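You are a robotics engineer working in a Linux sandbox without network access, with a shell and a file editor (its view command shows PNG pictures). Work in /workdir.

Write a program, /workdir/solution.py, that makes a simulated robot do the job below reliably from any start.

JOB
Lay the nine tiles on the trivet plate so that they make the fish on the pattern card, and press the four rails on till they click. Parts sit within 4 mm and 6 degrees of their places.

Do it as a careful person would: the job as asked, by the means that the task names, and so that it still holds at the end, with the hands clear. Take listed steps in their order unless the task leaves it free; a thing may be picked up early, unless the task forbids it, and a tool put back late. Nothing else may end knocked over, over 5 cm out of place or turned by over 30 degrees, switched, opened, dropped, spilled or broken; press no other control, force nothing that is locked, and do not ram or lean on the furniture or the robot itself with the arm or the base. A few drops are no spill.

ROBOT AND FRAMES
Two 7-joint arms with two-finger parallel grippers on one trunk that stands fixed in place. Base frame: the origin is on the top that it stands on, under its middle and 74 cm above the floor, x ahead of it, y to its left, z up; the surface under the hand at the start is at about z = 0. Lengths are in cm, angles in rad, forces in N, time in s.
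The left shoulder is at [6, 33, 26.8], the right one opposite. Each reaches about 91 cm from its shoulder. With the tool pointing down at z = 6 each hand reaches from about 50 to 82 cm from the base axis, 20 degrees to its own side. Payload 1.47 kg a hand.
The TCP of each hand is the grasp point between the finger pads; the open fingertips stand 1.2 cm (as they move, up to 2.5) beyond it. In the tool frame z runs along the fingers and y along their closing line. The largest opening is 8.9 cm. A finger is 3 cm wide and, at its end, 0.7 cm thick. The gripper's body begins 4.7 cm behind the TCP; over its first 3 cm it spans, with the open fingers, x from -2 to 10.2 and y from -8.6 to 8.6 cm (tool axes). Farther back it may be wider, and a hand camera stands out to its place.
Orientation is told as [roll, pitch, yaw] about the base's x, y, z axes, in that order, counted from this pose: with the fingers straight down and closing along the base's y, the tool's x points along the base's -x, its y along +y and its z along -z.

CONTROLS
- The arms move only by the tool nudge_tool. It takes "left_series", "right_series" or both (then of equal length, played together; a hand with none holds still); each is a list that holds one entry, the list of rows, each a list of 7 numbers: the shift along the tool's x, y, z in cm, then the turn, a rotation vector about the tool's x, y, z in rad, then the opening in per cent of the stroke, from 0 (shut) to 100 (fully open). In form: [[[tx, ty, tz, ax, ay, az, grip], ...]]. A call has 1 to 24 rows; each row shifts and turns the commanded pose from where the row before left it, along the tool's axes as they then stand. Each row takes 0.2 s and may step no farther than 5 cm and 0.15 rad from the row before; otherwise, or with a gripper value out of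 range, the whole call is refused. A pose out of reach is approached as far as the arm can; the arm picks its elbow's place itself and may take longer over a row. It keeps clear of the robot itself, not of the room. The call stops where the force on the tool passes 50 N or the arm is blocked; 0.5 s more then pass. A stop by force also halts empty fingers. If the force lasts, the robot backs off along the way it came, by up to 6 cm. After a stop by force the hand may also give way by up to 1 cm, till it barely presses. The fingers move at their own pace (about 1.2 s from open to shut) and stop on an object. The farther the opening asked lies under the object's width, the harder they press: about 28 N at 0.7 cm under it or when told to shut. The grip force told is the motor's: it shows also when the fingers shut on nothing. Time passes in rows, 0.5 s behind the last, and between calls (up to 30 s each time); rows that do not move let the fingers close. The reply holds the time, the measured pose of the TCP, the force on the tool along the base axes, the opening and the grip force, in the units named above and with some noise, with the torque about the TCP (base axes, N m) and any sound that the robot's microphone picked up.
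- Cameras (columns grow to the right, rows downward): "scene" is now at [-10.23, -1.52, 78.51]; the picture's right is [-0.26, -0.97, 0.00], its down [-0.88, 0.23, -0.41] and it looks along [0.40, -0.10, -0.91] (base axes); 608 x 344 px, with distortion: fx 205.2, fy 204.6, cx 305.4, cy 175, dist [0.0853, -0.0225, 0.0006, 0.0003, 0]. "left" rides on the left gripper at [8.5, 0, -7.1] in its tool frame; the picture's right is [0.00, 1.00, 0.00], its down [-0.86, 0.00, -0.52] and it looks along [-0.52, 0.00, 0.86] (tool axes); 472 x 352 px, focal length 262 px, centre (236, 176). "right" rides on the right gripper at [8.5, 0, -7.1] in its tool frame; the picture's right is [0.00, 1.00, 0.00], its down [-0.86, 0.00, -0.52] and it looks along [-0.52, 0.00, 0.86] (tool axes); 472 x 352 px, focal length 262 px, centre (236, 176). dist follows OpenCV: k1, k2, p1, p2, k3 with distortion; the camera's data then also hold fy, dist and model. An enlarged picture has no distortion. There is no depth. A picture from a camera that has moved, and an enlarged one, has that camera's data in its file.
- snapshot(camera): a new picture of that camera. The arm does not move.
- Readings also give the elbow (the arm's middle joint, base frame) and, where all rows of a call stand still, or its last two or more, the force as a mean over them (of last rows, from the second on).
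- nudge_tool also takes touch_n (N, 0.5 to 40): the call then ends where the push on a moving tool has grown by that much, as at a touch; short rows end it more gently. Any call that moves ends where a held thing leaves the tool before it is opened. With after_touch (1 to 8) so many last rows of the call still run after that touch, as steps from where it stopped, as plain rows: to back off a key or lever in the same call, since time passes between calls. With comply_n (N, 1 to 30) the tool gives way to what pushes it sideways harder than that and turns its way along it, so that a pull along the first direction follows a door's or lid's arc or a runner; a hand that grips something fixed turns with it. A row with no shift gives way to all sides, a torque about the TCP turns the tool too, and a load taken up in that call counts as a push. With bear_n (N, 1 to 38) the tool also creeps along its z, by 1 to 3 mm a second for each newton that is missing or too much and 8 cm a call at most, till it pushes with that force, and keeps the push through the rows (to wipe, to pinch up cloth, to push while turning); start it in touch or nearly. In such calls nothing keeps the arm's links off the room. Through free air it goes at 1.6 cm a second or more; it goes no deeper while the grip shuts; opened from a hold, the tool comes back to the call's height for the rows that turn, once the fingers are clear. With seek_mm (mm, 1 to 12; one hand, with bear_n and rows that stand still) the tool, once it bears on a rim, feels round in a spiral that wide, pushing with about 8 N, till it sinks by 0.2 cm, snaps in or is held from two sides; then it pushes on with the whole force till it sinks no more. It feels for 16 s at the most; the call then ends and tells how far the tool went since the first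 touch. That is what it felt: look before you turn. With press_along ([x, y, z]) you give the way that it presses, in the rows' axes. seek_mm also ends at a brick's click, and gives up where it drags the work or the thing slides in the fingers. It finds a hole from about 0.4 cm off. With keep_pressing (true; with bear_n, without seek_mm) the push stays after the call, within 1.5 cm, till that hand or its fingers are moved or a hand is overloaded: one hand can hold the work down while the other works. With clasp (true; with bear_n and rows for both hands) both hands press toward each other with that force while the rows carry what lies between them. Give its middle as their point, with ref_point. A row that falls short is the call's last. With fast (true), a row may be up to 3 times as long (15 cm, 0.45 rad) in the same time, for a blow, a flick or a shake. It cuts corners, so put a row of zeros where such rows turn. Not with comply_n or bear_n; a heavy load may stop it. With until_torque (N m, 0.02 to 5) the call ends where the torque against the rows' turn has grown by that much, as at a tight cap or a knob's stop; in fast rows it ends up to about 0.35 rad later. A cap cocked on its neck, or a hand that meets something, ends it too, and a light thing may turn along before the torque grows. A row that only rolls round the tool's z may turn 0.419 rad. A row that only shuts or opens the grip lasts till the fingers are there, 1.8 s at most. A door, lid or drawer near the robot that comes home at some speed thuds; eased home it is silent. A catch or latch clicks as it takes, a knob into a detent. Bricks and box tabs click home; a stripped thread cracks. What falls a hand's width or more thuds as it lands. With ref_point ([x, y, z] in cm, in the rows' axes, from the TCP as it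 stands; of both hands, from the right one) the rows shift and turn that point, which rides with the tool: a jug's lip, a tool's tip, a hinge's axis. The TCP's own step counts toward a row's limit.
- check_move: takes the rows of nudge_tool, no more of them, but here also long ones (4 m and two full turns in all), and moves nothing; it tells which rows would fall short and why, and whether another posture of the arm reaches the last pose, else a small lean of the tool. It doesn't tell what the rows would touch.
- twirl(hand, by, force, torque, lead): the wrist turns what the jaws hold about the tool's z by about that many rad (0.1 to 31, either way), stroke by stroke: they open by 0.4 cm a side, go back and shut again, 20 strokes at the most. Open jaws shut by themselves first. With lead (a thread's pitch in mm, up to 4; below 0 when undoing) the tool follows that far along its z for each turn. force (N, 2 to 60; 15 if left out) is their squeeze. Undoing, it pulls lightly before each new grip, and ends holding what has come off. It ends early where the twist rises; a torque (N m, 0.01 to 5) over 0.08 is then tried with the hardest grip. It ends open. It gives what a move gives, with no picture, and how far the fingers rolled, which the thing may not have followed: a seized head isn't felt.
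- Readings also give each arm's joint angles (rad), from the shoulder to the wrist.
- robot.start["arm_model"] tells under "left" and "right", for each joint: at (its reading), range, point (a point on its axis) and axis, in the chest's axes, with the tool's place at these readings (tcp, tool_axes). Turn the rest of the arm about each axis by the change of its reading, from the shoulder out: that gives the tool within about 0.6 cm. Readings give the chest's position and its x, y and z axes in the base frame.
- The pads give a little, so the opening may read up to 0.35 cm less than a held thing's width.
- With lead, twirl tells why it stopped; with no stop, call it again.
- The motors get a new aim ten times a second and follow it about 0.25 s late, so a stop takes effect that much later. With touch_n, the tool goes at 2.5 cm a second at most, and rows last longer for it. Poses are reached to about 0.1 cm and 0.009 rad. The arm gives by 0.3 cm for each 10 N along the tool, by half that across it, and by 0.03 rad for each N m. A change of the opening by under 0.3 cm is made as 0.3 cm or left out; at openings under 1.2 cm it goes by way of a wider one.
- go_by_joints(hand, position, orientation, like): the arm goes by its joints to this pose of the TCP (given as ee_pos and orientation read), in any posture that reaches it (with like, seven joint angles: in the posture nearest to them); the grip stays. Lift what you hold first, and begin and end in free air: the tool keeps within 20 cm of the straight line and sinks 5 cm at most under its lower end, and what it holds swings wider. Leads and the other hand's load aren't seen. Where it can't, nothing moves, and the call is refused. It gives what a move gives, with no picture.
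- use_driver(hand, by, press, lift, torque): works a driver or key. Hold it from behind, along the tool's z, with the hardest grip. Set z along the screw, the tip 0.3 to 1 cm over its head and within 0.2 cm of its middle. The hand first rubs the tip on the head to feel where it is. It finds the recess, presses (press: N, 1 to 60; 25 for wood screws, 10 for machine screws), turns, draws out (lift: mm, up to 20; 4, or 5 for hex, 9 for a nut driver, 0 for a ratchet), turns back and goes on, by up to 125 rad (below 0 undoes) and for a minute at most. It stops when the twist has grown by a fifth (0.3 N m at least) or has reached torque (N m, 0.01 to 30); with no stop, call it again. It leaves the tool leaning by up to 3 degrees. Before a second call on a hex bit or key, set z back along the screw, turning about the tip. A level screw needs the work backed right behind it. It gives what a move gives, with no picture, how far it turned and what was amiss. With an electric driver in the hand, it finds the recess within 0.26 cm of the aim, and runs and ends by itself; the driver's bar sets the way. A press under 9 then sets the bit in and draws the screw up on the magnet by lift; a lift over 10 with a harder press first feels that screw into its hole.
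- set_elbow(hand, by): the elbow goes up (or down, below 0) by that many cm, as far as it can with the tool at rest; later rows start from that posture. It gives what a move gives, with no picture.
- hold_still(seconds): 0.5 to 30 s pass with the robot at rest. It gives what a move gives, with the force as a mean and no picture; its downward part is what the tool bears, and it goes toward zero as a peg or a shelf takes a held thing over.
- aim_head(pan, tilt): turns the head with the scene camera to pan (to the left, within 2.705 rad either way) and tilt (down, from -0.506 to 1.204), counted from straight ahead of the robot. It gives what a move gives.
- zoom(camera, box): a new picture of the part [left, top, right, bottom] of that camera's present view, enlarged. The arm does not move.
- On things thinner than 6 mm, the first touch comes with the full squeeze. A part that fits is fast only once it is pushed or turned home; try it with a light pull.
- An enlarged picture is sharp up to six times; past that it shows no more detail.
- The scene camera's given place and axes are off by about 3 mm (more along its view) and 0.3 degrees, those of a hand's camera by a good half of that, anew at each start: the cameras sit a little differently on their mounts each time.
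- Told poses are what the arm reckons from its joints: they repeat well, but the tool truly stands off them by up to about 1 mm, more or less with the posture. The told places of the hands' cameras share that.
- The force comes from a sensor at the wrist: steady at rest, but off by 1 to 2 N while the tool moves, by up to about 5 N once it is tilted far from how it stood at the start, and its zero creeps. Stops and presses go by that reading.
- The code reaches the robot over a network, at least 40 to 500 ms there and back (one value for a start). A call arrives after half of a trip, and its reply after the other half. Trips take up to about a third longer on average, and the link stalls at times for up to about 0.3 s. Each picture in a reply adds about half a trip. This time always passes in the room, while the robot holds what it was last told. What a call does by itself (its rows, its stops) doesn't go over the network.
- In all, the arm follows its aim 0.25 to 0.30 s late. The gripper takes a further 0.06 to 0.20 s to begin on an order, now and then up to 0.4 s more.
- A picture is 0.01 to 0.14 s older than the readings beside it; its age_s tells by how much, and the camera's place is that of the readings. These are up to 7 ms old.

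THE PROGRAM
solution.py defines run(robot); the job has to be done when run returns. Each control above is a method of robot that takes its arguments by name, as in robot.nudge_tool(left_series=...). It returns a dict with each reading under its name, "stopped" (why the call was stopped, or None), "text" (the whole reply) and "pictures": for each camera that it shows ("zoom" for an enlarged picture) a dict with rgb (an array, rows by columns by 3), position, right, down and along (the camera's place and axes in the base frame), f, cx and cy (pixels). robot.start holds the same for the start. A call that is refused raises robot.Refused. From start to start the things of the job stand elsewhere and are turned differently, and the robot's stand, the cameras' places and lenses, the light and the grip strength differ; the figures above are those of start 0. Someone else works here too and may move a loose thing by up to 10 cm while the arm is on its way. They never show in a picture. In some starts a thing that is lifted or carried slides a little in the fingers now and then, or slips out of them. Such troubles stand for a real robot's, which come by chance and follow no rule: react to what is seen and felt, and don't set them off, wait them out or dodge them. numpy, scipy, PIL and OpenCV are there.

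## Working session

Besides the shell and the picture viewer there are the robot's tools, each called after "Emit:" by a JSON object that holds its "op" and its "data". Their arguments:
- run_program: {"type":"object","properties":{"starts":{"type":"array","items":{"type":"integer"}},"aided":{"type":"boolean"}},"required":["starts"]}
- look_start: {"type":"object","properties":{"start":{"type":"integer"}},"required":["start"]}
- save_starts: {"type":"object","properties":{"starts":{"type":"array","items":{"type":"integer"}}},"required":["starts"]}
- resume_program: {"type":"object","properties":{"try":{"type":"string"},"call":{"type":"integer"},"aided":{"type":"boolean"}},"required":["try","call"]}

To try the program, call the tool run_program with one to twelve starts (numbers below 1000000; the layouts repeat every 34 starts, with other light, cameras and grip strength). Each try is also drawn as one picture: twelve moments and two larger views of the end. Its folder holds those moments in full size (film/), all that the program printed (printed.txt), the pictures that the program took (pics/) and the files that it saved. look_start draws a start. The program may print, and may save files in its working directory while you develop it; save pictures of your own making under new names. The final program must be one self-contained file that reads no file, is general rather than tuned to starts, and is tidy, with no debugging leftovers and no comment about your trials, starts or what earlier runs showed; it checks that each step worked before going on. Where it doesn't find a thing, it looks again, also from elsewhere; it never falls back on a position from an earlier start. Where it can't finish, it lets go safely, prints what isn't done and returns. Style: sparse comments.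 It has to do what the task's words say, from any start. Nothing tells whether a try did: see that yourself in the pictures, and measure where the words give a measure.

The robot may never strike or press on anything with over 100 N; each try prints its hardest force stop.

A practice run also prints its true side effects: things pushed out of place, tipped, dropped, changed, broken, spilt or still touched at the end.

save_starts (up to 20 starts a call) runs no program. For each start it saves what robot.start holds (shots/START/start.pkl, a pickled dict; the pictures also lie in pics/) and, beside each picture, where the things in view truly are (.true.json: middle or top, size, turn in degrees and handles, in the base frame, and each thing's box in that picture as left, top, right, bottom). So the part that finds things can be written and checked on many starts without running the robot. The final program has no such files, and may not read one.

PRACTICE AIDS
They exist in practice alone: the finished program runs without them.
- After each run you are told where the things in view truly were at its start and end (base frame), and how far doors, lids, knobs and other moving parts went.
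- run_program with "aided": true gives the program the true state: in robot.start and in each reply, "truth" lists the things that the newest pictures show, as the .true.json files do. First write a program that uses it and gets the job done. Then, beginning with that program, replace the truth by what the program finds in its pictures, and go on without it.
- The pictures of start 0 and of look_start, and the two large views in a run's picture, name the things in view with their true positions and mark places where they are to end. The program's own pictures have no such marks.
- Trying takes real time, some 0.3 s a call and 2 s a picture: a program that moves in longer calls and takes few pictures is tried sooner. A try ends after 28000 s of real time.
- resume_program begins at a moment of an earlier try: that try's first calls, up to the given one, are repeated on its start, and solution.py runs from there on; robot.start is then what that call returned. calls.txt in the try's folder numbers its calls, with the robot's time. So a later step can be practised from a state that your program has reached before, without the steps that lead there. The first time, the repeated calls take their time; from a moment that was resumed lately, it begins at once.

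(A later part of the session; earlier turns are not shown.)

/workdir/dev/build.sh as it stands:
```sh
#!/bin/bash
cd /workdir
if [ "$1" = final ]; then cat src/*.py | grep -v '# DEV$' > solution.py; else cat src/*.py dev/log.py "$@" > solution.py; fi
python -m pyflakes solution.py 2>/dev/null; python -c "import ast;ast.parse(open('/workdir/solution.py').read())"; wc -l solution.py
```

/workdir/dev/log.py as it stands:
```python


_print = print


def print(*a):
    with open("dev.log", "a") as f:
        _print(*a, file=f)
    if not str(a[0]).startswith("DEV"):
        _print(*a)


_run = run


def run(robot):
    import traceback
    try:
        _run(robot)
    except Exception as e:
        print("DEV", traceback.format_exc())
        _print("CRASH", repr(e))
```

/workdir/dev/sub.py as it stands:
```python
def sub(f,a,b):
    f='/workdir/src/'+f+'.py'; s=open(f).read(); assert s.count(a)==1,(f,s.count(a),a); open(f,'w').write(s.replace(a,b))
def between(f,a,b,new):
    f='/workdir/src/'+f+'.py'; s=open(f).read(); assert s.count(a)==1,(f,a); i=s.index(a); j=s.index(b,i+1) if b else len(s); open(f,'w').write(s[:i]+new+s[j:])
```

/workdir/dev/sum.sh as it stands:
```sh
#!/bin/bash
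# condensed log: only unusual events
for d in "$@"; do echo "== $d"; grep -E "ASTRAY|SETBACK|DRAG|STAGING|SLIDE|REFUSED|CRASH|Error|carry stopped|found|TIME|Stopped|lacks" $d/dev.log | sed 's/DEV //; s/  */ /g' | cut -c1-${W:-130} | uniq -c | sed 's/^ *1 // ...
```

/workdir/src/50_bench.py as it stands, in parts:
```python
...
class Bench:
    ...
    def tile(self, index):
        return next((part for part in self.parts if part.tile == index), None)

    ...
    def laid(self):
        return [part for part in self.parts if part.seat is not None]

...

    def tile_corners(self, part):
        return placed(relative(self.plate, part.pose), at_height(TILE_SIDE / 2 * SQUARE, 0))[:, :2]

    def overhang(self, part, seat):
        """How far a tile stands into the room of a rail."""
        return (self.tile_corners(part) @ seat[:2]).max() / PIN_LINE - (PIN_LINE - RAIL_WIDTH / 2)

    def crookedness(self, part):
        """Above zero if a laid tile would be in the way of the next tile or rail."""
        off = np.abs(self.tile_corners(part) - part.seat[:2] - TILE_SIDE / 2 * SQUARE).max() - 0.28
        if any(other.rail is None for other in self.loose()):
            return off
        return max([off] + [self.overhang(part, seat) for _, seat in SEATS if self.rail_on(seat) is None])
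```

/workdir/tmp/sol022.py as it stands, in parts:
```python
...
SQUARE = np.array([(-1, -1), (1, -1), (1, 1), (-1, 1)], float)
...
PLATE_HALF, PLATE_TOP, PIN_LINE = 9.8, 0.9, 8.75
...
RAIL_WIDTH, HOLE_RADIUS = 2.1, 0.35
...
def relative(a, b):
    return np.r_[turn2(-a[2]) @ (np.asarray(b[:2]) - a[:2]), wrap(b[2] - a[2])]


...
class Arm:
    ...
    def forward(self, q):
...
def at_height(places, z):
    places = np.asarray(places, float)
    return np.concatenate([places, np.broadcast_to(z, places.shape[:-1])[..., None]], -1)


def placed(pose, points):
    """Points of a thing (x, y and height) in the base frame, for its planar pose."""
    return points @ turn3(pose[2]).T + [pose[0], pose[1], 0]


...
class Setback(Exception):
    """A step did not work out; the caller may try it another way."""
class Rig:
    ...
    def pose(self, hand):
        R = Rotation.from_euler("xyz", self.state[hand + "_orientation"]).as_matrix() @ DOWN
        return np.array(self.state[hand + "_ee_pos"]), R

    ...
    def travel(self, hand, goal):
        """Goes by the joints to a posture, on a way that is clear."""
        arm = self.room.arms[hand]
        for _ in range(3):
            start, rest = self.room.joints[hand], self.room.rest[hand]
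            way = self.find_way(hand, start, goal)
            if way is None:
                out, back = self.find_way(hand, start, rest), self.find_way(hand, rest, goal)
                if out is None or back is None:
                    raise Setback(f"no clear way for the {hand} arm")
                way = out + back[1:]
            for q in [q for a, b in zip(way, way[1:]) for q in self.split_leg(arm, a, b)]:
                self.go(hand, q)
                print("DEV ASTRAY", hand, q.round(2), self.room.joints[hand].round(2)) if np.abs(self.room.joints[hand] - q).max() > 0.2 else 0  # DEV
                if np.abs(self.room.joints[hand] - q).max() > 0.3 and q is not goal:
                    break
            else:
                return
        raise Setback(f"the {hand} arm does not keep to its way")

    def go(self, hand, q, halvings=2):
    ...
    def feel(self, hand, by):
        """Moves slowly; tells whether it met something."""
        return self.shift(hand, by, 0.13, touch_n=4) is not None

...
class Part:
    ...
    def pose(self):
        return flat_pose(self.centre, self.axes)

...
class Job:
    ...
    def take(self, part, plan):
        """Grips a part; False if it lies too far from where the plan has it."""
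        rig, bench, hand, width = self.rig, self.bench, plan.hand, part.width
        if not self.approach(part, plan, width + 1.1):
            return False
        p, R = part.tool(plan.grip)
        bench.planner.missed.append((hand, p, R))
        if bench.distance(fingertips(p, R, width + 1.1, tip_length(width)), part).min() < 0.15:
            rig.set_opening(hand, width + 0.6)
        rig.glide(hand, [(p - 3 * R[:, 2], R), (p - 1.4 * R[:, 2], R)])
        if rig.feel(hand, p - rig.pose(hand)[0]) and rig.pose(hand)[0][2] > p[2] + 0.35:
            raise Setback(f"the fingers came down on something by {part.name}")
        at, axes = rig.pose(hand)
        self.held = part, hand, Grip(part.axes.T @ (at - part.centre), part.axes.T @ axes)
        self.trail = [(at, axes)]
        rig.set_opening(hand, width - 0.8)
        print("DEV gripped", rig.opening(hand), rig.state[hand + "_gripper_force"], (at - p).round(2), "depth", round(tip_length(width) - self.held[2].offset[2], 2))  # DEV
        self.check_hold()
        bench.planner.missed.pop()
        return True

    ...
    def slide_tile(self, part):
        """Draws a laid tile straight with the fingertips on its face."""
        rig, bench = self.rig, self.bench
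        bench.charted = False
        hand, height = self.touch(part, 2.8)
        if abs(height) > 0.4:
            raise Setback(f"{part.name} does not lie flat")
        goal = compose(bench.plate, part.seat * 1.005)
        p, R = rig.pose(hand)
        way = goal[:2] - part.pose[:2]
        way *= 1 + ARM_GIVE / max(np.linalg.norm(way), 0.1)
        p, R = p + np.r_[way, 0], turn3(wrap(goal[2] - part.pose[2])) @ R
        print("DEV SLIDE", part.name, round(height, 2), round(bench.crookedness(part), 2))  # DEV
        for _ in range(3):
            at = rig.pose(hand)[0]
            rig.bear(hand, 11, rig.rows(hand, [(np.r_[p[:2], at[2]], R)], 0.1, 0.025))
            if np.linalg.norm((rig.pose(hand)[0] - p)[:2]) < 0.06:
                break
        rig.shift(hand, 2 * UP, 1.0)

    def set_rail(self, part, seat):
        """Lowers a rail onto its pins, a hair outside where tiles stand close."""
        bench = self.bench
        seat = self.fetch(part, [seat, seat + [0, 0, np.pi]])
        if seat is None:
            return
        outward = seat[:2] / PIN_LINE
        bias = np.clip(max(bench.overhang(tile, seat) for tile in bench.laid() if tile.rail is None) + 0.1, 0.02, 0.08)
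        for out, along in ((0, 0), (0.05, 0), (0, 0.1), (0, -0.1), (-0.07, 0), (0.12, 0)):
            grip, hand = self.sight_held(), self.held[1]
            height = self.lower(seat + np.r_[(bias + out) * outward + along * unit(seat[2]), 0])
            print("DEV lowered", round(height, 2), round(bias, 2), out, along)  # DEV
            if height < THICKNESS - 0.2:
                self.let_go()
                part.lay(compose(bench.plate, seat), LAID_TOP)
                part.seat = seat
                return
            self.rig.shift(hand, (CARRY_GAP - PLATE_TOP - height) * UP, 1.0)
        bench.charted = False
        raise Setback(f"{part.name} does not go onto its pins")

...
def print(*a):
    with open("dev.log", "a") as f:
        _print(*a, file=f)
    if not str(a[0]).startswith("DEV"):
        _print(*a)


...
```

View /workdir/tmp/m.png

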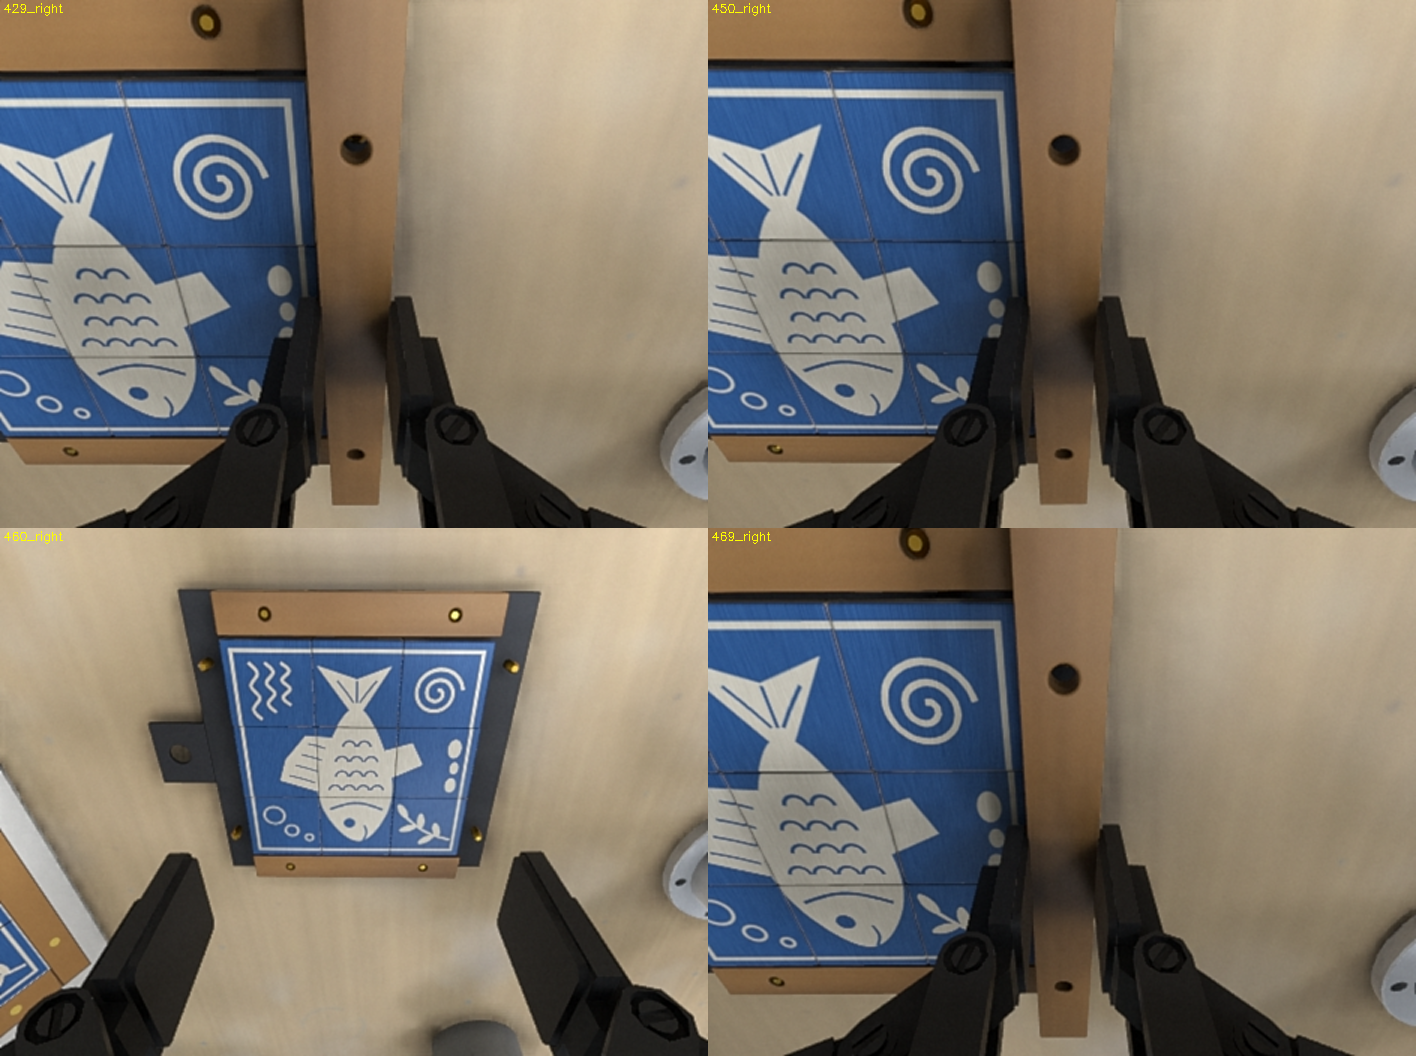

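```bash
cd /workdir && cat > dev/slides.py <<'EOF'
import re,sys,numpy as np
for d in sys.argv[1:]:
    prev=None;slide=None
    for l in open(d+'/dev.log'):
        if l.startswith('DEV chart'):
            cur={k:np.array(v.split(),float) for k,v in re.findall(r'(\d):\[(.*?)\]',l)}
            if slide and prev and slide in cur:
                f=lambda v:'(%+.1f %+.1f %+.1f)'%tuple(v)
                oth=[f'{k}{f(prev[k])}>{f(cur[k])}' for k in cur if k!=slide and k in prev and np.abs(cur[k]-prev[k])[:2].max()>0.9]
                print(d[5:],len(cur),'T'+slide,f(prev[slide]),'>',f(cur[slide]),'|',' '.join(oth)[:150])
            prev=cur;slide=None
        elif l.startswith('DEV SLIDE'): slide=str(int(l.split()[3])-1)
        elif l.startswith('DEV plan'): slide=None
EOF
python dev/slides.py runs/022_start{15,2,17,7,20}
```

```text
022_start15 3 T4 (+2.8 -1.0 -0.0) > (-1.0 -0.8 +0.1) | 3(+2.3 -0.8 -0.1)>(-1.2 -0.9 -0.0)
022_start15 9 T3 (-1.9 +0.3 -0.7) > (+0.6 +0.3 -0.1) | 8(-0.9 -0.5 +0.0)>(+0.2 -1.4 -1.4) 4(-0.7 -0.3 -2.4)>(+1.4 -0.4 -0.1)
022_start15 9 T6 (-2.2 -0.7 +0.2) > (+0.7 -1.4 -0.0) | 8(+0.2 -1.4 -1.4)>(+5.3 -1.2 +0.5) 7(-1.9 -2.1 +0.3)>(+5.1 -1.4 +0.2) 4(+1.4 -0.4 -0.1)>(+4.6 -0.8 +1.2) 5(+1.6 -0.5 -0.0)>(+4.8 -0.7 +1.0) 3(+0.6 +0.
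022_start15 9 T8 (+5.3 -1.2 +0.5) > (+1.6 +0.9 -0.0) | 7(+5.1 -1.4 +0.2)>(+1.4 -1.3 +0.0) 4(+4.6 -0.8 +1.2)>(+2.1 -0.4 -1.7) 2(-0.5 -0.2 -0.1)>(-0.3 +1.8 +0.1) 5(+4.8 -0.7 +1.0)>(+4.6 +1.6 +0.2)
022_start15 9 T5 (+4.6 +1.6 +0.2) > (+1.0 -0.5 +0.1) | 8(+1.6 +0.9 -0.0)>(+1.6 -0.6 +0.0) 4(+2.1 -0.4 -1.7)>(+0.9 -0.6 +0.1)
022_start15 9 T2 (-0.1 +2.6 +0.2) > (+0.0 +1.5 -0.3) | 
022_start15 9 T0 (-2.1 +2.4 +0.3) > (+0.2 +1.5 +0.4) | 1(-1.2 +2.3 -0.6)>(+0.5 +2.3 +0.3)
022_start15 9 T1 (+0.5 +2.3 +0.3) > (-0.7 -0.2 -0.3) | 0(+0.2 +1.5 +0.4)>(-1.1 +1.7 -0.5) 3(-0.1 +1.2 +0.4)>(-0.3 +0.2 -0.9)
022_start15 9 T2 (+0.9 +1.9 +0.2) > (-0.4 +0.2 +0.0) | 
022_start15 9 T0 (-1.2 +1.7 -0.4) > (-0.1 +0.4 -0.1) | 
022_start2 4 T3 (-2.7 +0.5 +0.3) > (+1.4 -0.8 -0.2) | 4(-2.1 -0.7 +0.1)>(+2.1 -1.1 -0.2) 5(-1.4 -0.2 +0.3)>(+2.3 -0.4 -0.0)
022_start2 7 T5 (+2.8 -0.2 +0.1) > (+3.2 +0.4 +0.2) | 4(+2.2 +0.1 -0.9)>(+0.9 -0.4 +0.1)
022_start2 7 T5 (+3.2 +0.4 +0.2) > (-0.1 -0.0 +0.1) | 3(+0.8 -0.3 +0.1)>(-2.1 -0.6 +0.2) 4(+0.9 -0.4 +0.1)>(-1.9 -0.5 +0.2) 7(-0.1 -0.7 +0.2)>(-1.2 -1.2 +1.4)
022_start2 9 T3 (-2.1 -0.5 +0.2) > (+0.7 +0.6 +0.1) | 4(-1.4 -0.6 -0.2)>(+1.2 -0.7 +0.2) 8(-0.0 -0.6 -0.2)>(+1.1 -1.0 -1.4) 5(+0.4 +0.0 -0.4)>(+1.7 +0.0 +0.3)
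022_start2 9 T7 (-0.4 -1.8 -0.4) > (-0.0 -3.6 -0.4) | 
022_start2 9 T7 (-0.0 -3.6 -0.4) > (+0.4 +0.1 -0.4) | 4(+1.2 -0.7 +0.2)>(+1.2 +0.4 -0.3)
022_start2 9 T8 (+1.3 -1.1 -1.1) > (-1.4 -0.5 -1.0) | 7(+0.4 +0.1 -0.4)>(-1.7 -0.0 -0.8) 6(-1.0 -1.7 -0.1)>(-2.2 -1.6 -0.9)
022_start2 9 T6 (-2.2 -1.6 -0.9) > (+0.6 -1.2 +0.0) | 8(-1.4 -0.5 -1.0)>(+1.3 -0.5 +0.0) 7(-1.7 -0.0 -0.8)>(+1.0 +0.0 -0.0)
022_start2 9 T5 (+1.9 -0.1 -0.2) > (+0.2 -0.6 +0.5) | 3(+0.7 +0.5 +0.1)>(-0.4 +0.6 +0.4) 4(+1.2 +0.4 -0.3)>(-0.1 +0.4 +0.4)
022_start2 9 T8 (+1.7 -1.1 +0.4) > (-0.2 -0.6 +0.1) | 7(+0.6 -0.1 +0.8)>(-0.6 -0.0 +0.1) 6(+0.2 -1.3 +0.8)>(-1.0 -1.2 +0.1)
022_start2 9 T2 (+1.7 +0.7 -0.4) > (-2.0 +3.8 -0.1) | 1(+0.7 +1.0 -0.1)>(-2.5 +1.5 +0.1) 0(+0.2 +1.0 +0.1)>(-2.8 +1.3 -0.1)
022_start2 9 T2 (-2.0 +3.8 -0.1) > (+0.8 -0.1 +0.0) | 
022_start2 9 T0 (-2.9 +1.3 -0.1) > (+0.6 +0.8 +0.1) | 1(-2.6 +1.6 +0.1)>(+0.9 +1.6 +0.1)
022_start2 9 T1 (+0.9 +1.6 +0.1) > (-0.3 +2.1 +0.1) | 0(+0.6 +0.8 +0.1)>(-0.6 +0.9 -0.0)
022_start2 9 T1 (-0.3 +2.1 +0.1) > (-0.1 +0.1 +0.0) | 4(-0.3 +0.4 +0.3)>(-0.2 -1.1 +0.1) 7(-0.8 -0.0 +0.0)>(-0.8 -1.4 -0.1)
022_start17 9 T1 (-0.1 +2.2 -0.2) > (+0.3 +1.5 -0.1) | 
022_start17 9 T1 (+0.4 +1.7 -0.3) > (+0.6 -0.4 +0.1) | 7(-0.2 +1.2 -0.0)>(-0.2 -0.8 +0.1) 4(-0.3 +1.4 -0.3)>(-0.3 -0.6 +0.2)
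022_start7 9 T6 (-1.8 +0.3 +0.6) > (+0.8 -1.1 -0.5) | 8(+0.2 +0.1 -0.3)>(+1.3 -0.0 -0.5) 7(-0.6 +0.3 +0.5)>(+1.1 +0.2 -0.5)
022_start7 9 T1 (-1.0 +1.7 +0.1) > (+0.5 -0.1 +0.2) | 2(-0.8 +1.0 +0.1)>(+0.6 +0.8 +0.3) 7(+1.1 +0.2 -0.5)>(+1.0 -0.8 +0.2) 4(-0.7 +1.6 +0.3)>(-0.5 -0.5 +0.2)
022_start7 9 T8 (+1.5 -0.4 +0.3) > (+0.3 -0.8 +0.2) | 7(+1.2 -0.6 +0.3)>(+0.2 -0.5 +0.4)
022_start20 5 T1 (-0.7 +3.0 -0.4) > (+0.8 +1.4 -0.4) | 4(-0.4 +2.8 -0.4)>(-0.4 +1.1 -0.3) 7(-0.1 +2.7 -0.3)>(-0.2 +1.0 -0.3)Traceback (most recent call last):
  File "/workdir/dev/slides.py", line 10, in <module>
    print(d[5:],len(cur),'T'+slide,f(prev[slide]),'>',f(cur[slide]),'|',' '.join(oth)[:150])
                                     ~~~~^^^^^^^
KeyError: '8'
```

```bash
cd /workdir && python - <<'EOF'
exec(open('dev/sub.py').read())
sub('30_rig','''                self.go(hand, q)
                print("DEV ASTRAY", hand, q.round(2), self.room.joints[hand].round(2)) if np.abs(self.room.joints[hand] - q).max() > 0.2 else 0  # DEV
                if np.abs(self.room.joints[hand] - q).max() > 0.3 and q is not goal:
                    break
''','''                self.go(hand, q)
                joints = arm.forward([q, self.room.joints[hand]])[2]
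                print("DEV ASTRAY", hand, q.round(2), self.room.joints[hand].round(2)) if np.abs(joints[0] - joints[1]).max() > 3 else 0  # DEV
                if np.abs(joints[0] - joints[1]).max() > 4 and q is not goal:
                    break
''')
sub('60_job','''        if rig.feel(hand, p - rig.pose(hand)[0]) and rig.pose(hand)[0][2] > p[2] + 0.35:
            raise Setback(f"the fingers came down on something by {part.name}")
        at, axes = rig.pose(hand)
''','''        touched = rig.feel(hand, p - rig.pose(hand)[0])  # DEV
        0 and rig.feel(hand, p - rig.pose(hand)[0])  # KEEP
        at, axes = rig.pose(hand)
        if at[2] > p[2] + 0.35:
            print("DEV short", touched, (at - p).round(2), rig.state[hand + "_contact_force"])  # DEV
            raise Setback(f"the fingers did not get down round {part.name}")
''')
sub('60_job','''        touched = rig.feel(hand, p - rig.pose(hand)[0])  # DEV
        0 and rig.feel(hand, p - rig.pose(hand)[0])  # KEEP
''','''        rig.feel(hand, p - rig.pose(hand)[0])
''')
sub('60_job','"DEV short", touched,','"DEV short", rig.reply["stopped"],')
sub('60_job','''        bias = np.clip(max(bench.overhang(tile, seat) for tile in bench.laid() if tile.rail is None) + 0.1, 0.02, 0.08)
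        for out, along in ((0, 0), (0.05, 0), (0, 0.1), (0, -0.1), (-0.07, 0), (0.12, 0)):
''','''        bias = np.clip(max(bench.overhang(other, seat) for other in bench.laid()) + 0.14, 0.06, 0.12)
        for out, along in ((0, 0), (0.06, 0), (0.03, 0.1), (0.03, -0.1), (0.13, 0), (-0.07, 0)):
''')
sub('60_job','''        """Lowers a rail onto its pins, a hair outside where tiles stand close."""''','''        """Lowers a rail onto its pins, a hair outside so that it misses what lies there already."""''')
between('50_bench','''    def tile_corners(self, part):''','''    def crookedness''','''    def corners(self, part):
        return placed(relative(self.plate, part.pose), at_height(part.half * SQUARE, 0))[:, :2]

    def overhang(self, part, seat):
        """How far a laid part stands into the room of a rail."""
        return (self.corners(part) @ seat[:2]).max() / PIN_LINE - (PIN_LINE - RAIL_WIDTH / 2)

''')
sub('50_bench','self.tile_corners(part)','self.corners(part)')
sub('60_job','''0.1, 0.025))
''','''0.1, 0.025))
            print("DEV slid", hand, (10 * way).round(1), "err", (10 * (rig.pose(hand)[0] - p)).round(1), np.degrees(Rotation.from_matrix(rig.pose(hand)[1] @ R.T).as_rotvec()).round(1), rig.state[hand + "_contact_force"], rig.room.joints[hand].round(1))  # DEV
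''')
EOF
dev/build.sh; grep -n "def overhang" -B6 -A14 src/50_bench.py
```

```text
2031 solution.py
351-        self.charted = True
352-        print("DEV chart", *[f"{p.tile}:{(wrap((relative(self.plate, p.pose) - p.seat) * [1, 1, 2]) * [10, 10, 28.6]).round(1)}" for p in self.laid()])  # DEV
353-
354-    def corners(self, part):
355-        return placed(relative(self.plate, part.pose), at_height(part.half * SQUARE, 0))[:, :2]
356-
357:    def overhang(self, part, seat):
358-        """How far a laid part stands into the room of a rail."""
359-        return (self.corners(part) @ seat[:2]).max() / PIN_LINE - (PIN_LINE - RAIL_WIDTH / 2)
360-
361-    def crookedness(self, part):
362-        """Above zero if a laid tile would be in the way of the next tile or rail."""
363-        off = np.abs(self.corners(part) - part.seat[:2] - TILE_SIDE / 2 * SQUARE).max() - 0.28
364-        if any(other.rail is None for other in self.loose()):
365-            return off
366-        return max([off] + [self.overhang(part, seat) for _, seat in SEATS if self.rail_on(seat) is None])
```

Emit:
{"op": "run_program", "data": {"starts": [61,63,66,39,40,43,44,45]}}

```text
start 61: the program ran to its end; ended at 924 s after 506 calls; force stops 0; side effects: none; picture: runs/023_start61/film.png
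truly, at the start (base frame, cm): trivet plate middle [30.9, -16.1, 1.0], turned -110.0 degrees; sgraffito tile middle [27.2, 3.2, 0.6], turned -75.0 degrees; sgraffito tile middle [48.0, 13.4, 0.6], turned -69.0 degrees; sgraffito tile middle [15.5, 1.9, 0.6], turned 84.0 degrees; sgraffito tile middle [8.6, -6.4, 0.6], turned 163.0 degrees; sgraffito tile middle [5.8, -45.3, 0.6], turned -80.0 degrees; sgraffito tile middle [29.8, 12.8, 0.6], turned 106.0 degrees; sgraffito tile middle [12.7, 12.2, 0.6], turned 63.0 degrees; long rail middle [24.2, 23.5, 0.6], turned -2.0 degrees; short rail middle [40.0, 3.2, 0.6], turned -71.0 degrees; long rail middle [35.3, -41.7, 0.6], turned -95.0 degrees; short rail middle [43.0, -44.1, 0.6], turned 0.0 degrees; pattern card middle [60.5, -14.4, 13.3], turned -88.0 degrees
truly, at the end (base frame, cm): trivet plate middle [30.9, -16.1, 1.0], turned -110.0 degrees; sgraffito tile middle [35.8, -12.4, 1.5], turned -110.0 degrees; sgraffito tile middle [34.1, -17.2, 1.5], turned -110.0 degrees; sgraffito tile middle [32.4, -21.9, 1.5], turned -110.0 degrees; sgraffito tile middle [31.1, -10.7, 1.5], turned -110.0 degrees; sgraffito tile middle [29.3, -15.5, 1.5], turned -110.0 degrees; sgraffito tile middle [27.7, -20.3, 1.5], turned -110.0 degrees; sgraffito tile middle [26.3, -9.0, 1.5], turned -110.0 degrees; sgraffito tile middle [24.6, -14.0, 1.5], turned -110.0 degrees; sgraffito tile middle [22.9, -18.7, 1.5], turned -110.0 degrees; long rail middle [37.4, -18.5, 1.5], turned 70.0 degrees; short rail middle [32.2, -7.3, 1.5], turned -110.0 degrees; long rail middle [21.0, -12.5, 1.5], turned -110.0 degrees; short rail middle [26.2, -23.7, 1.5], turned 70.0 degrees
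The fish is laid and the four rails are pressed on.

start 63: the program ran to its end; ended at 666 s after 375 calls; force stops 0; side effects: none; picture: runs/023_start63/film.png
truly, at the start (base frame, cm): trivet plate middle [39.7, -15.3, 1.0], turned 5.0 degrees; sgraffito tile middle [53.9, 2.1, 0.6], turned 80.0 degrees; sgraffito tile middle [39.5, 5.8, 0.6], turned -70.0 degrees; sgraffito tile middle [35.6, -52.0, 0.6], turned -68.0 degrees; sgraffito tile middle [12.7, -14.0, 0.6], turned 143.0 degrees; sgraffito tile middle [12.6, -23.7, 0.6], turned -95.0 degrees; sgraffito tile middle [26.9, -37.9, 0.6], turned 82.0 degrees; sgraffito tile middle [36.2, 15.1, 0.6], turned 113.0 degrees; sgraffito tile middle [13.0, 20.3, 0.6], turned -133.0 degrees; long rail middle [21.5, 4.2, 0.6], turned 16.0 degrees; short rail middle [51.7, 16.2, 0.6], turned -26.0 degrees; long rail middle [42.6, -52.7, 0.6], turned -93.0 degrees; short rail middle [48.5, -38.2, 0.6], turned 4.0 degrees; pattern card middle [62.6, -26.7, 13.3], turned -89.0 degrees
truly, at the end (base frame, cm): trivet plate middle [39.7, -15.3, 1.0], turned 5.0 degrees; sgraffito tile middle [34.4, -12.5, 1.5], turned 5.0 degrees; sgraffito tile middle [39.6, -12.1, 1.5], turned 5.0 degrees; sgraffito tile middle [44.6, -11.6, 1.5], turned 5.0 degrees; sgraffito tile middle [34.9, -17.4, 1.5], turned 5.0 degrees; sgraffito tile middle [39.9, -17.1, 1.5], turned 5.0 degrees; sgraffito tile middle [45.0, -16.7, 1.5], turned 6.0 degrees; sgraffito tile middle [35.3, -22.4, 1.5], turned 5.0 degrees; sgraffito tile middle [40.3, -22.1, 1.5], turned 5.0 degrees; sgraffito tile middle [45.4, -21.7, 1.5], turned 6.0 degrees; long rail middle [39.1, -8.3, 1.5], turned 5.0 degrees; short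 rail middle [48.6, -16.3, 1.5], turned 5.0 degrees; long rail middle [40.6, -25.8, 1.5], turned 5.0 degrees; short rail middle [31.1, -17.8, 1.5], turned 5.0 degrees
The fish is laid and the four rails are pressed on.

start 66: the program ran to its end; ended at 1112 s after 527 calls; force stops 0; side effects: none; picture: runs/023_start66/film.png
truly, at the start (base frame, cm): trivet plate middle [23.7, -26.0, 1.0], turned 88.0 degrees; sgraffito tile middle [11.5, -46.0, 0.6], turned 46.0 degrees; sgraffito tile middle [31.2, 0.3, 0.6], turned 13.0 degrees; sgraffito tile middle [21.4, 18.8, 0.6], turned 98.0 degrees; sgraffito tile middle [41.5, -30.9, 0.6], turned -171.0 degrees; sgraffito tile middle [27.3, -10.4, 0.6], turned 156.0 degrees; sgraffito tile middle [23.4, -53.0, 0.6], turned 79.0 degrees; sgraffito tile middle [23.0, -42.1, 0.6], turned 112.0 degrees; sgraffito tile middle [16.6, 4.9, 0.6], turned -153.0 degrees; sgraffito tile middle [47.1, 18.1, 0.6], turned -150.0 degrees; long rail middle [37.2, 1.9, 0.6], turned -92.0 degrees; short rail middle [51.2, 5.3, 0.6], turned 133.0 degrees; long rail middle [38.8, -53.4, 0.6], turned 69.0 degrees; short rail middle [51.9, -53.9, 0.6], turned 126.0 degrees; pattern card middle [64.0, -24.6, 13.3], turned -85.0 degrees
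truly, at the end (base frame, cm): trivet plate middle [23.8, -26.0, 1.0], turned 88.0 degrees; sgraffito tile middle [20.6, -30.9, 1.5], turned 88.0 degrees; sgraffito tile middle [20.6, -25.9, 1.5], turned 88.0 degrees; sgraffito tile middle [20.7, -20.9, 1.5], turned 88.0 degrees; sgraffito tile middle [25.6, -31.1, 1.5], turned 88.0 degrees; sgraffito tile middle [25.6, -26.1, 1.5], turned 88.0 degrees; sgraffito tile middle [25.7, -21.0, 1.5], turned 88.0 degrees; sgraffito tile middle [30.6, -31.3, 1.5], turned 88.0 degrees; sgraffito tile middle [30.7, -26.2, 1.5], turned 88.0 degrees; sgraffito tile middle [30.7, -21.2, 1.5], turned 88.0 degrees; long rail middle [37.2, 1.9, 0.6], turned -92.0 degrees; short rail middle [25.8, -17.3, 1.5], turned 88.0 degrees; long rail middle [34.3, -26.3, 1.5], turned 88.0 degrees; short rail middle [25.3, -34.8, 1.5], turned 88.0 degrees
Not done: 1 of the rails are not pressed on.

start 39: the program ran to its end; ended at 766 s after 425 calls; force stops 0; side effects: none; picture: runs/023_start39/film.png
truly, at the start (base frame, cm): trivet plate middle [38.9, -19.3, 1.0], turned 172.0 degrees; sgraffito tile middle [28.1, -52.4, 0.6], turned 131.0 degrees; sgraffito tile middle [24.4, -0.5, 0.6], turned -77.0 degrees; sgraffito tile middle [18.6, 8.2, 0.6], turned 117.0 degrees; sgraffito tile middle [16.3, -23.8, 0.6], turned 90.0 degrees; sgraffito tile middle [29.7, 18.6, 0.6], turned -178.0 degrees; sgraffito tile middle [29.7, -37.6, 0.6], turned -179.0 degrees; sgraffito tile middle [21.0, -15.1, 0.6], turned 111.0 degrees; sgraffito tile middle [33.4, 5.6, 0.6], turned -172.0 degrees; long rail middle [40.4, 8.1, 0.6], turned -89.0 degrees; short rail middle [46.0, 9.5, 0.6], turned -3.0 degrees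; long rail middle [42.0, -45.9, 0.6], turned -84.0 degrees; short rail middle [47.7, -42.3, 0.6], turned -5.0 degrees; pattern card middle [63.9, -19.1, 13.3], turned -92.0 degrees
truly, at the end (base frame, cm): trivet plate middle [38.9, -19.3, 1.0], turned 172.0 degrees; sgraffito tile middle [43.6, -23.3, 1.5], turned 172.0 degrees; sgraffito tile middle [38.5, -22.3, 1.5], turned 172.0 degrees; sgraffito tile middle [33.5, -21.6, 1.5], turned 172.0 degrees; sgraffito tile middle [44.3, -18.3, 1.5], turned 171.0 degrees; sgraffito tile middle [39.3, -17.4, 1.5], turned 171.0 degrees; sgraffito tile middle [34.3, -16.7, 1.5], turned 172.0 degrees; sgraffito tile middle [45.0, -13.2, 1.5], turned 171.0 degrees; sgraffito tile middle [40.0, -12.4, 1.5], turned 171.0 degrees; sgraffito tile middle [35.0, -11.7, 1.5], turned 172.0 degrees; long rail middle [40.5, -8.8, 1.5], turned -8.0 degrees; short rail middle [30.6, -16.2, 1.5], turned -9.0 degrees; long rail middle [37.9, -26.1, 1.5], turned -9.0 degrees; short rail middle [47.9, -18.8, 1.5], turned -8.0 degrees
The fish is laid and the four rails are pressed on.

start 40: the program ran to its end; ended at 725 s after 377 calls; force stops 0; side effects: none; picture: runs/023_start40/film.png
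truly, at the start (base frame, cm): trivet plate middle [37.7, -18.0, 1.0], turned -45.0 degrees; sgraffito tile middle [35.1, -51.0, 0.6], turned 153.0 degrees; sgraffito tile middle [24.7, -6.4, 0.6], turned 40.0 degrees; sgraffito tile middle [16.0, 0.6, 0.6], turned 129.0 degrees; sgraffito tile middle [51.4, -33.0, 0.6], turned 90.0 degrees; sgraffito tile middle [13.9, -12.5, 0.6], turned 37.0 degrees; sgraffito tile middle [59.7, -16.2, 0.6], turned -76.0 degrees; sgraffito tile middle [68.1, -25.0, 0.6], turned -116.0 degrees; sgraffito tile middle [6.8, -21.1, 0.6], turned 28.0 degrees; sgraffito tile middle [20.0, -29.6, 0.6], turned -136.0 degrees; long rail middle [27.1, 1.8, 0.6], turned -40.0 degrees; short rail middle [35.5, 11.0, 0.6], turned 115.0 degrees; long rail middle [67.0, -39.8, 0.6], turned -52.0 degrees; short rail middle [50.4, -5.3, 0.6], turned -128.0 degrees; pattern card middle [64.2, 0.5, 13.3], turned -44.0 degrees
truly, at the end (base frame, cm): trivet plate middle [37.7, -18.0, 1.0], turned -45.0 degrees; sgraffito tile middle [36.5, -12.2, 1.5], turned -45.0 degrees; sgraffito tile middle [40.0, -15.7, 1.5], turned -45.0 degrees; sgraffito tile middle [43.6, -19.3, 1.5], turned -45.0 degrees; sgraffito tile middle [32.9, -15.7, 1.5], turned -45.0 degrees; sgraffito tile middle [36.4, -19.2, 1.5], turned -45.0 degrees; sgraffito tile middle [40.0, -22.8, 1.5], turned -45.0 degrees; sgraffito tile middle [29.3, -19.3, 1.5], turned -45.0 degrees; sgraffito tile middle [32.9, -22.8, 1.5], turned -45.0 degrees; sgraffito tile middle [36.4, -26.4, 1.5], turned -45.0 degrees; long rail middle [30.3, -25.5, 1.5], turned -45.0 degrees; short rail middle [42.7, -25.5, 1.5], turned 135.0 degrees; long rail middle [42.6, -13.1, 1.5], turned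 -45.0 degrees; short rail middle [30.3, -13.2, 1.5], turned -45.0 degrees
The fish is laid and the four rails are pressed on.

start 43: the program ran to its end; ended at 733 s after 442 calls; force stops 0; side effects: none; picture: runs/023_start43/film.png
truly, at the start (base frame, cm): trivet plate middle [41.5, -15.1, 1.0], turned -53.0 degrees; sgraffito tile middle [42.4, -51.8, 0.6], turned 33.0 degrees; sgraffito tile middle [11.0, -4.9, 0.6], turned 177.0 degrees; sgraffito tile middle [25.1, -5.9, 0.6], turned -62.0 degrees; sgraffito tile middle [54.5, -40.9, 0.6], turned 174.0 degrees; sgraffito tile middle [21.4, -20.0, 0.6], turned -48.0 degrees; sgraffito tile middle [59.6, -21.5, 0.6], turned 11.0 degrees; sgraffito tile middle [33.5, -38.5, 0.6], turned -12.0 degrees; sgraffito tile middle [9.5, 7.6, 0.6], turned 112.0 degrees; sgraffito tile middle [22.7, -34.9, 0.6], turned 117.0 degrees; long rail middle [23.5, 7.4, 0.6], turned -46.0 degrees; short rail middle [27.6, 12.4, 0.6], turned -124.0 degrees; long rail middle [49.0, -34.7, 0.6], turned -126.0 degrees; short rail middle [63.7, -38.5, 0.6], turned 37.0 degrees; pattern card middle [63.1, -2.5, 13.3], turned -44.0 degrees
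truly, at the end (base frame, cm): trivet plate middle [41.5, -15.1, 1.0], turned -53.0 degrees; sgraffito tile middle [41.1, -9.2, 1.5], turned -53.0 degrees; sgraffito tile middle [44.2, -13.2, 1.5], turned -53.0 degrees; sgraffito tile middle [47.2, -17.2, 1.5], turned -53.0 degrees; sgraffito tile middle [37.0, -12.1, 1.5], turned -53.0 degrees; sgraffito tile middle [40.1, -16.1, 1.5], turned -53.0 degrees; sgraffito tile middle [43.1, -20.1, 1.5], turned -53.0 degrees; sgraffito tile middle [33.1, -15.2, 1.5], turned -53.0 degrees; sgraffito tile middle [36.1, -19.2, 1.5], turned -53.0 degrees; sgraffito tile middle [39.1, -23.2, 1.5], turned -53.0 degrees; long rail middle [47.1, -10.9, 1.5], turned -53.0 degrees; short rail middle [34.8, -9.2, 1.5], turned -53.0 degrees; long rail middle [33.1, -21.4, 1.5], turned -53.0 degrees; short rail middle [45.4, -23.1, 1.5], turned -53.0 degrees
The fish is laid and the four rails are pressed on.

start 44: the program ran to its end; ended at 2052 s after 1057 calls; force stops 0; side effects: none; picture: runs/023_start44/film.png
truly, at the start (base frame, cm): trivet plate middle [35.8, -20.0, 1.0], turned -90.0 degrees; sgraffito tile middle [22.7, -44.0, 0.6], turned 115.0 degrees; sgraffito tile middle [29.4, 4.4, 0.6], turned 115.0 degrees; sgraffito tile middle [28.3, 17.9, 0.6], turned 44.0 degrees; sgraffito tile middle [35.1, -42.7, 0.6], turned 28.0 degrees; sgraffito tile middle [25.1, -4.7, 0.6], turned 98.0 degrees; sgraffito tile middle [34.3, -59.4, 0.6], turned 34.0 degrees; sgraffito tile middle [17.0, -23.7, 0.6], turned -172.0 degrees; sgraffito tile middle [9.6, 2.2, 0.6], turned 28.0 degrees; sgraffito tile middle [16.6, -9.2, 0.6], turned 58.0 degrees; long rail middle [38.8, 16.0, 0.6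], turned -96.0 degrees; short rail middle [57.6, 5.7, 0.6], turned -72.0 degrees; long rail middle [35.0, -34.1, 0.6], turned -10.0 degrees; short rail middle [43.4, -47.1, 0.6], turned -18.0 degrees; pattern card middle [64.5, -24.1, 13.3], turned -85.0 degrees
truly, at the end (base frame, cm): trivet plate middle [35.8, -20.0, 1.0], turned -90.0 degrees; sgraffito tile middle [39.0, -15.0, 1.5], turned -90.0 degrees; sgraffito tile middle [39.1, -20.0, 1.5], turned -90.0 degrees; sgraffito tile middle [39.1, -25.0, 1.5], turned -90.0 degrees; sgraffito tile middle [34.0, -15.0, 1.5], turned -90.0 degrees; sgraffito tile middle [34.0, -20.0, 1.5], turned -90.0 degrees; sgraffito tile middle [34.1, -25.1, 1.5], turned -90.0 degrees; sgraffito tile middle [29.0, -15.0, 1.5], turned -90.0 degrees; sgraffito tile middle [29.0, -20.1, 1.5], turned -90.0 degrees; sgraffito tile middle [29.1, -25.5, 1.5], turned -89.0 degrees; long rail middle [42.8, -20.0, 1.5], turned -90.0 degrees; short rail middle [34.0, -11.3, 1.5], turned -90.0 degrees; long rail middle [25.3, -20.0, 1.5], turned -90.0 degrees; short rail middle [44.1, -47.3, 0.6], turned -18.0 degrees
Not done: tile 9 lies off its place; 1 of the rails are not pressed on.

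start 45: the program ran to its end; ended at 781 s after 436 calls; force stops 0; side effects: none; picture: runs/023_start45/film.png
truly, at the start (base frame, cm): trivet plate middle [29.5, -11.9, 1.0], turned 2.0 degrees; sgraffito tile middle [35.2, -50.6, 0.6], turned -17.0 degrees; sgraffito tile middle [23.2, 20.4, 0.6], turned 115.0 degrees; sgraffito tile middle [34.7, 24.8, 0.6], turned -41.0 degrees; sgraffito tile middle [30.0, -40.8, 0.6], turned 88.0 degrees; sgraffito tile middle [34.6, 9.7, 0.6], turned -70.0 degrees; sgraffito tile middle [45.0, -19.5, 0.6], turned -154.0 degrees; sgraffito tile middle [10.5, -19.5, 0.6], turned -114.0 degrees; sgraffito tile middle [11.5, -1.7, 0.6], turned 46.0 degrees; sgraffito tile middle [34.6, 33.4, 0.6], turned -137.0 degrees; long rail middle [46.2, 5.5, 0.6], turned -88.0 degrees; short rail middle [54.5, 22.0, 0.6], turned 24.0 degrees; long rail middle [44.1, -37.6, 0.6], turned -82.0 degrees; short rail middle [55.8, -42.2, 0.6], turned 50.0 degrees; pattern card middle [61.6, -9.7, 13.3], turned -90.0 degrees
truly, at the end (base frame, cm): trivet plate middle [29.5, -11.9, 1.0], turned 2.0 degrees; sgraffito tile middle [24.4, -8.8, 1.5], turned 2.0 degrees; sgraffito tile middle [29.5, -8.7, 1.5], turned 2.0 degrees; sgraffito tile middle [34.5, -8.5, 1.5], turned 2.0 degrees; sgraffito tile middle [24.6, -13.8, 1.5], turned 2.0 degrees; sgraffito tile middle [29.6, -13.7, 1.5], turned 2.0 degrees; sgraffito tile middle [34.6, -13.6, 1.5], turned 2.0 degrees; sgraffito tile middle [24.8, -18.8, 1.5], turned 2.0 degrees; sgraffito tile middle [29.8, -18.7, 1.5], turned 2.0 degrees; sgraffito tile middle [34.8, -18.6, 1.5], turned 2.0 degrees; long rail middle [29.3, -5.0, 1.5], turned 2.0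 degrees; short rail middle [38.3, -13.4, 1.5], turned 2.0 degrees; long rail middle [29.9, -22.4, 1.5], turned 2.0 degrees; short rail middle [20.9, -14.0, 1.5], turned -178.0 degrees
The fish is laid and the four rails are pressed on.
```

```bash
cd /workdir; dev/sum.sh runs/023_start66 | grep -v "survey 13" | tail -22; W=100 dev/sum.sh runs/023_start44 | grep -v "survey 13" | awk '{k=$1$2$3$4$5} !(k in s){print} {s[k]++}' | head -40
```

```text
== runs/023_start66
head survey 11 True lacks [1, 6] [0, 1, 0, 1]
STAGING [27. -9. -1.4] right 0.4 7.4 0.0 [0. 0. 1.4]
SETBACK tile 4 is not in the fingers 183.5 
found tile 4 [ 41.5 -36.2 1.2] [0. 0.] 
STAGING [27. -9. -1.4] right 0.5 7.4 0.0 [0. 0. 1.4]
STAGING [27. -9. 1.4] right 2.3 5.1 0.25 [-0. -0.6 1.7]
carry stopped stopped in row 19 (left hand): the held thing left the tool; the commanded pose is now the measured one [ 24.2 -11.7
SETBACK tile 8 is not in the fingers 363.2 
found tile 8 [23.6 -9.8 1.2] [0. 0.] 
STAGING [27. -6. 0.8] right 4.7 3.4 0.5 [-0. -1.1 1.8]
STAGING [27. 15. 1.7] right 0.1 7.4 0.0 [0. 0. 1.4]
STAGING [ 30. -48. 1.9] right 2.3 5.1 0.25 [-0.6 0. 1.7]
SLIDE tile 2 -0.03 0.04
SLIDE tile 1 -0.05 0.04
SLIDE tile 1 -0.06 0.01
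STAGING [30. -3. 1.4] right 2.3 3.1 0.0 [0. 0. 1.6]
SLIDE tile 7 -0.05 0.0
SLIDE tile 1 -0.05 0.01
      6 STAGING [33. 6. 7.] left 0.2 7.6 0.0 [0. 0. 1.6]
== runs/023_start44
head survey 12 True lacks [8] [0, 1, 1, 0]
STAGING [27. 6. 0.5] right 7.3 1.0 0.5 [1.1 0. 1.8]
STAGING [ 30. -48. 2.] right 2.0 8.0 0.5 [-0. -1.1 1.8]
SLIDE tile 2 -0.0 0.14
SLIDE tile 3 0.01 0.37
SLIDE tile 9 -0.02 0.25
SLIDE tile 8 -0.0 0.25
SLIDE tile 9 -0.01 0.19
SLIDE tile 1 0.01 0.17
SLIDE tile 4 0.01 0.19
SLIDE tile 3 -0.0 0.17
SLIDE tile 6 -0.01 0.09
SLIDE tile 3 -0.0 0.06
SLIDE tile 1 -0.0 0.03
SLIDE tile 2 0.03 0.03
SLIDE tile 3 -0.0 0.04
SLIDE tile 9 -0.01 0.03
SLIDE tile 8 -0.0 0.05
SLIDE tile 7 -0.01 0.01
SLIDE tile 9 -0.01 0.01
SETBACK a short rail does not go onto its pins 1026.7 
ASTRAY left [ 1.24 0.64 -1.16 0.67 0. 1.84 1.24] [ 0.53 0.58 0.77 0.57 -1.23 2.11 1.55]
SETBACK a long rail could not be carried: None 1932.2 
```

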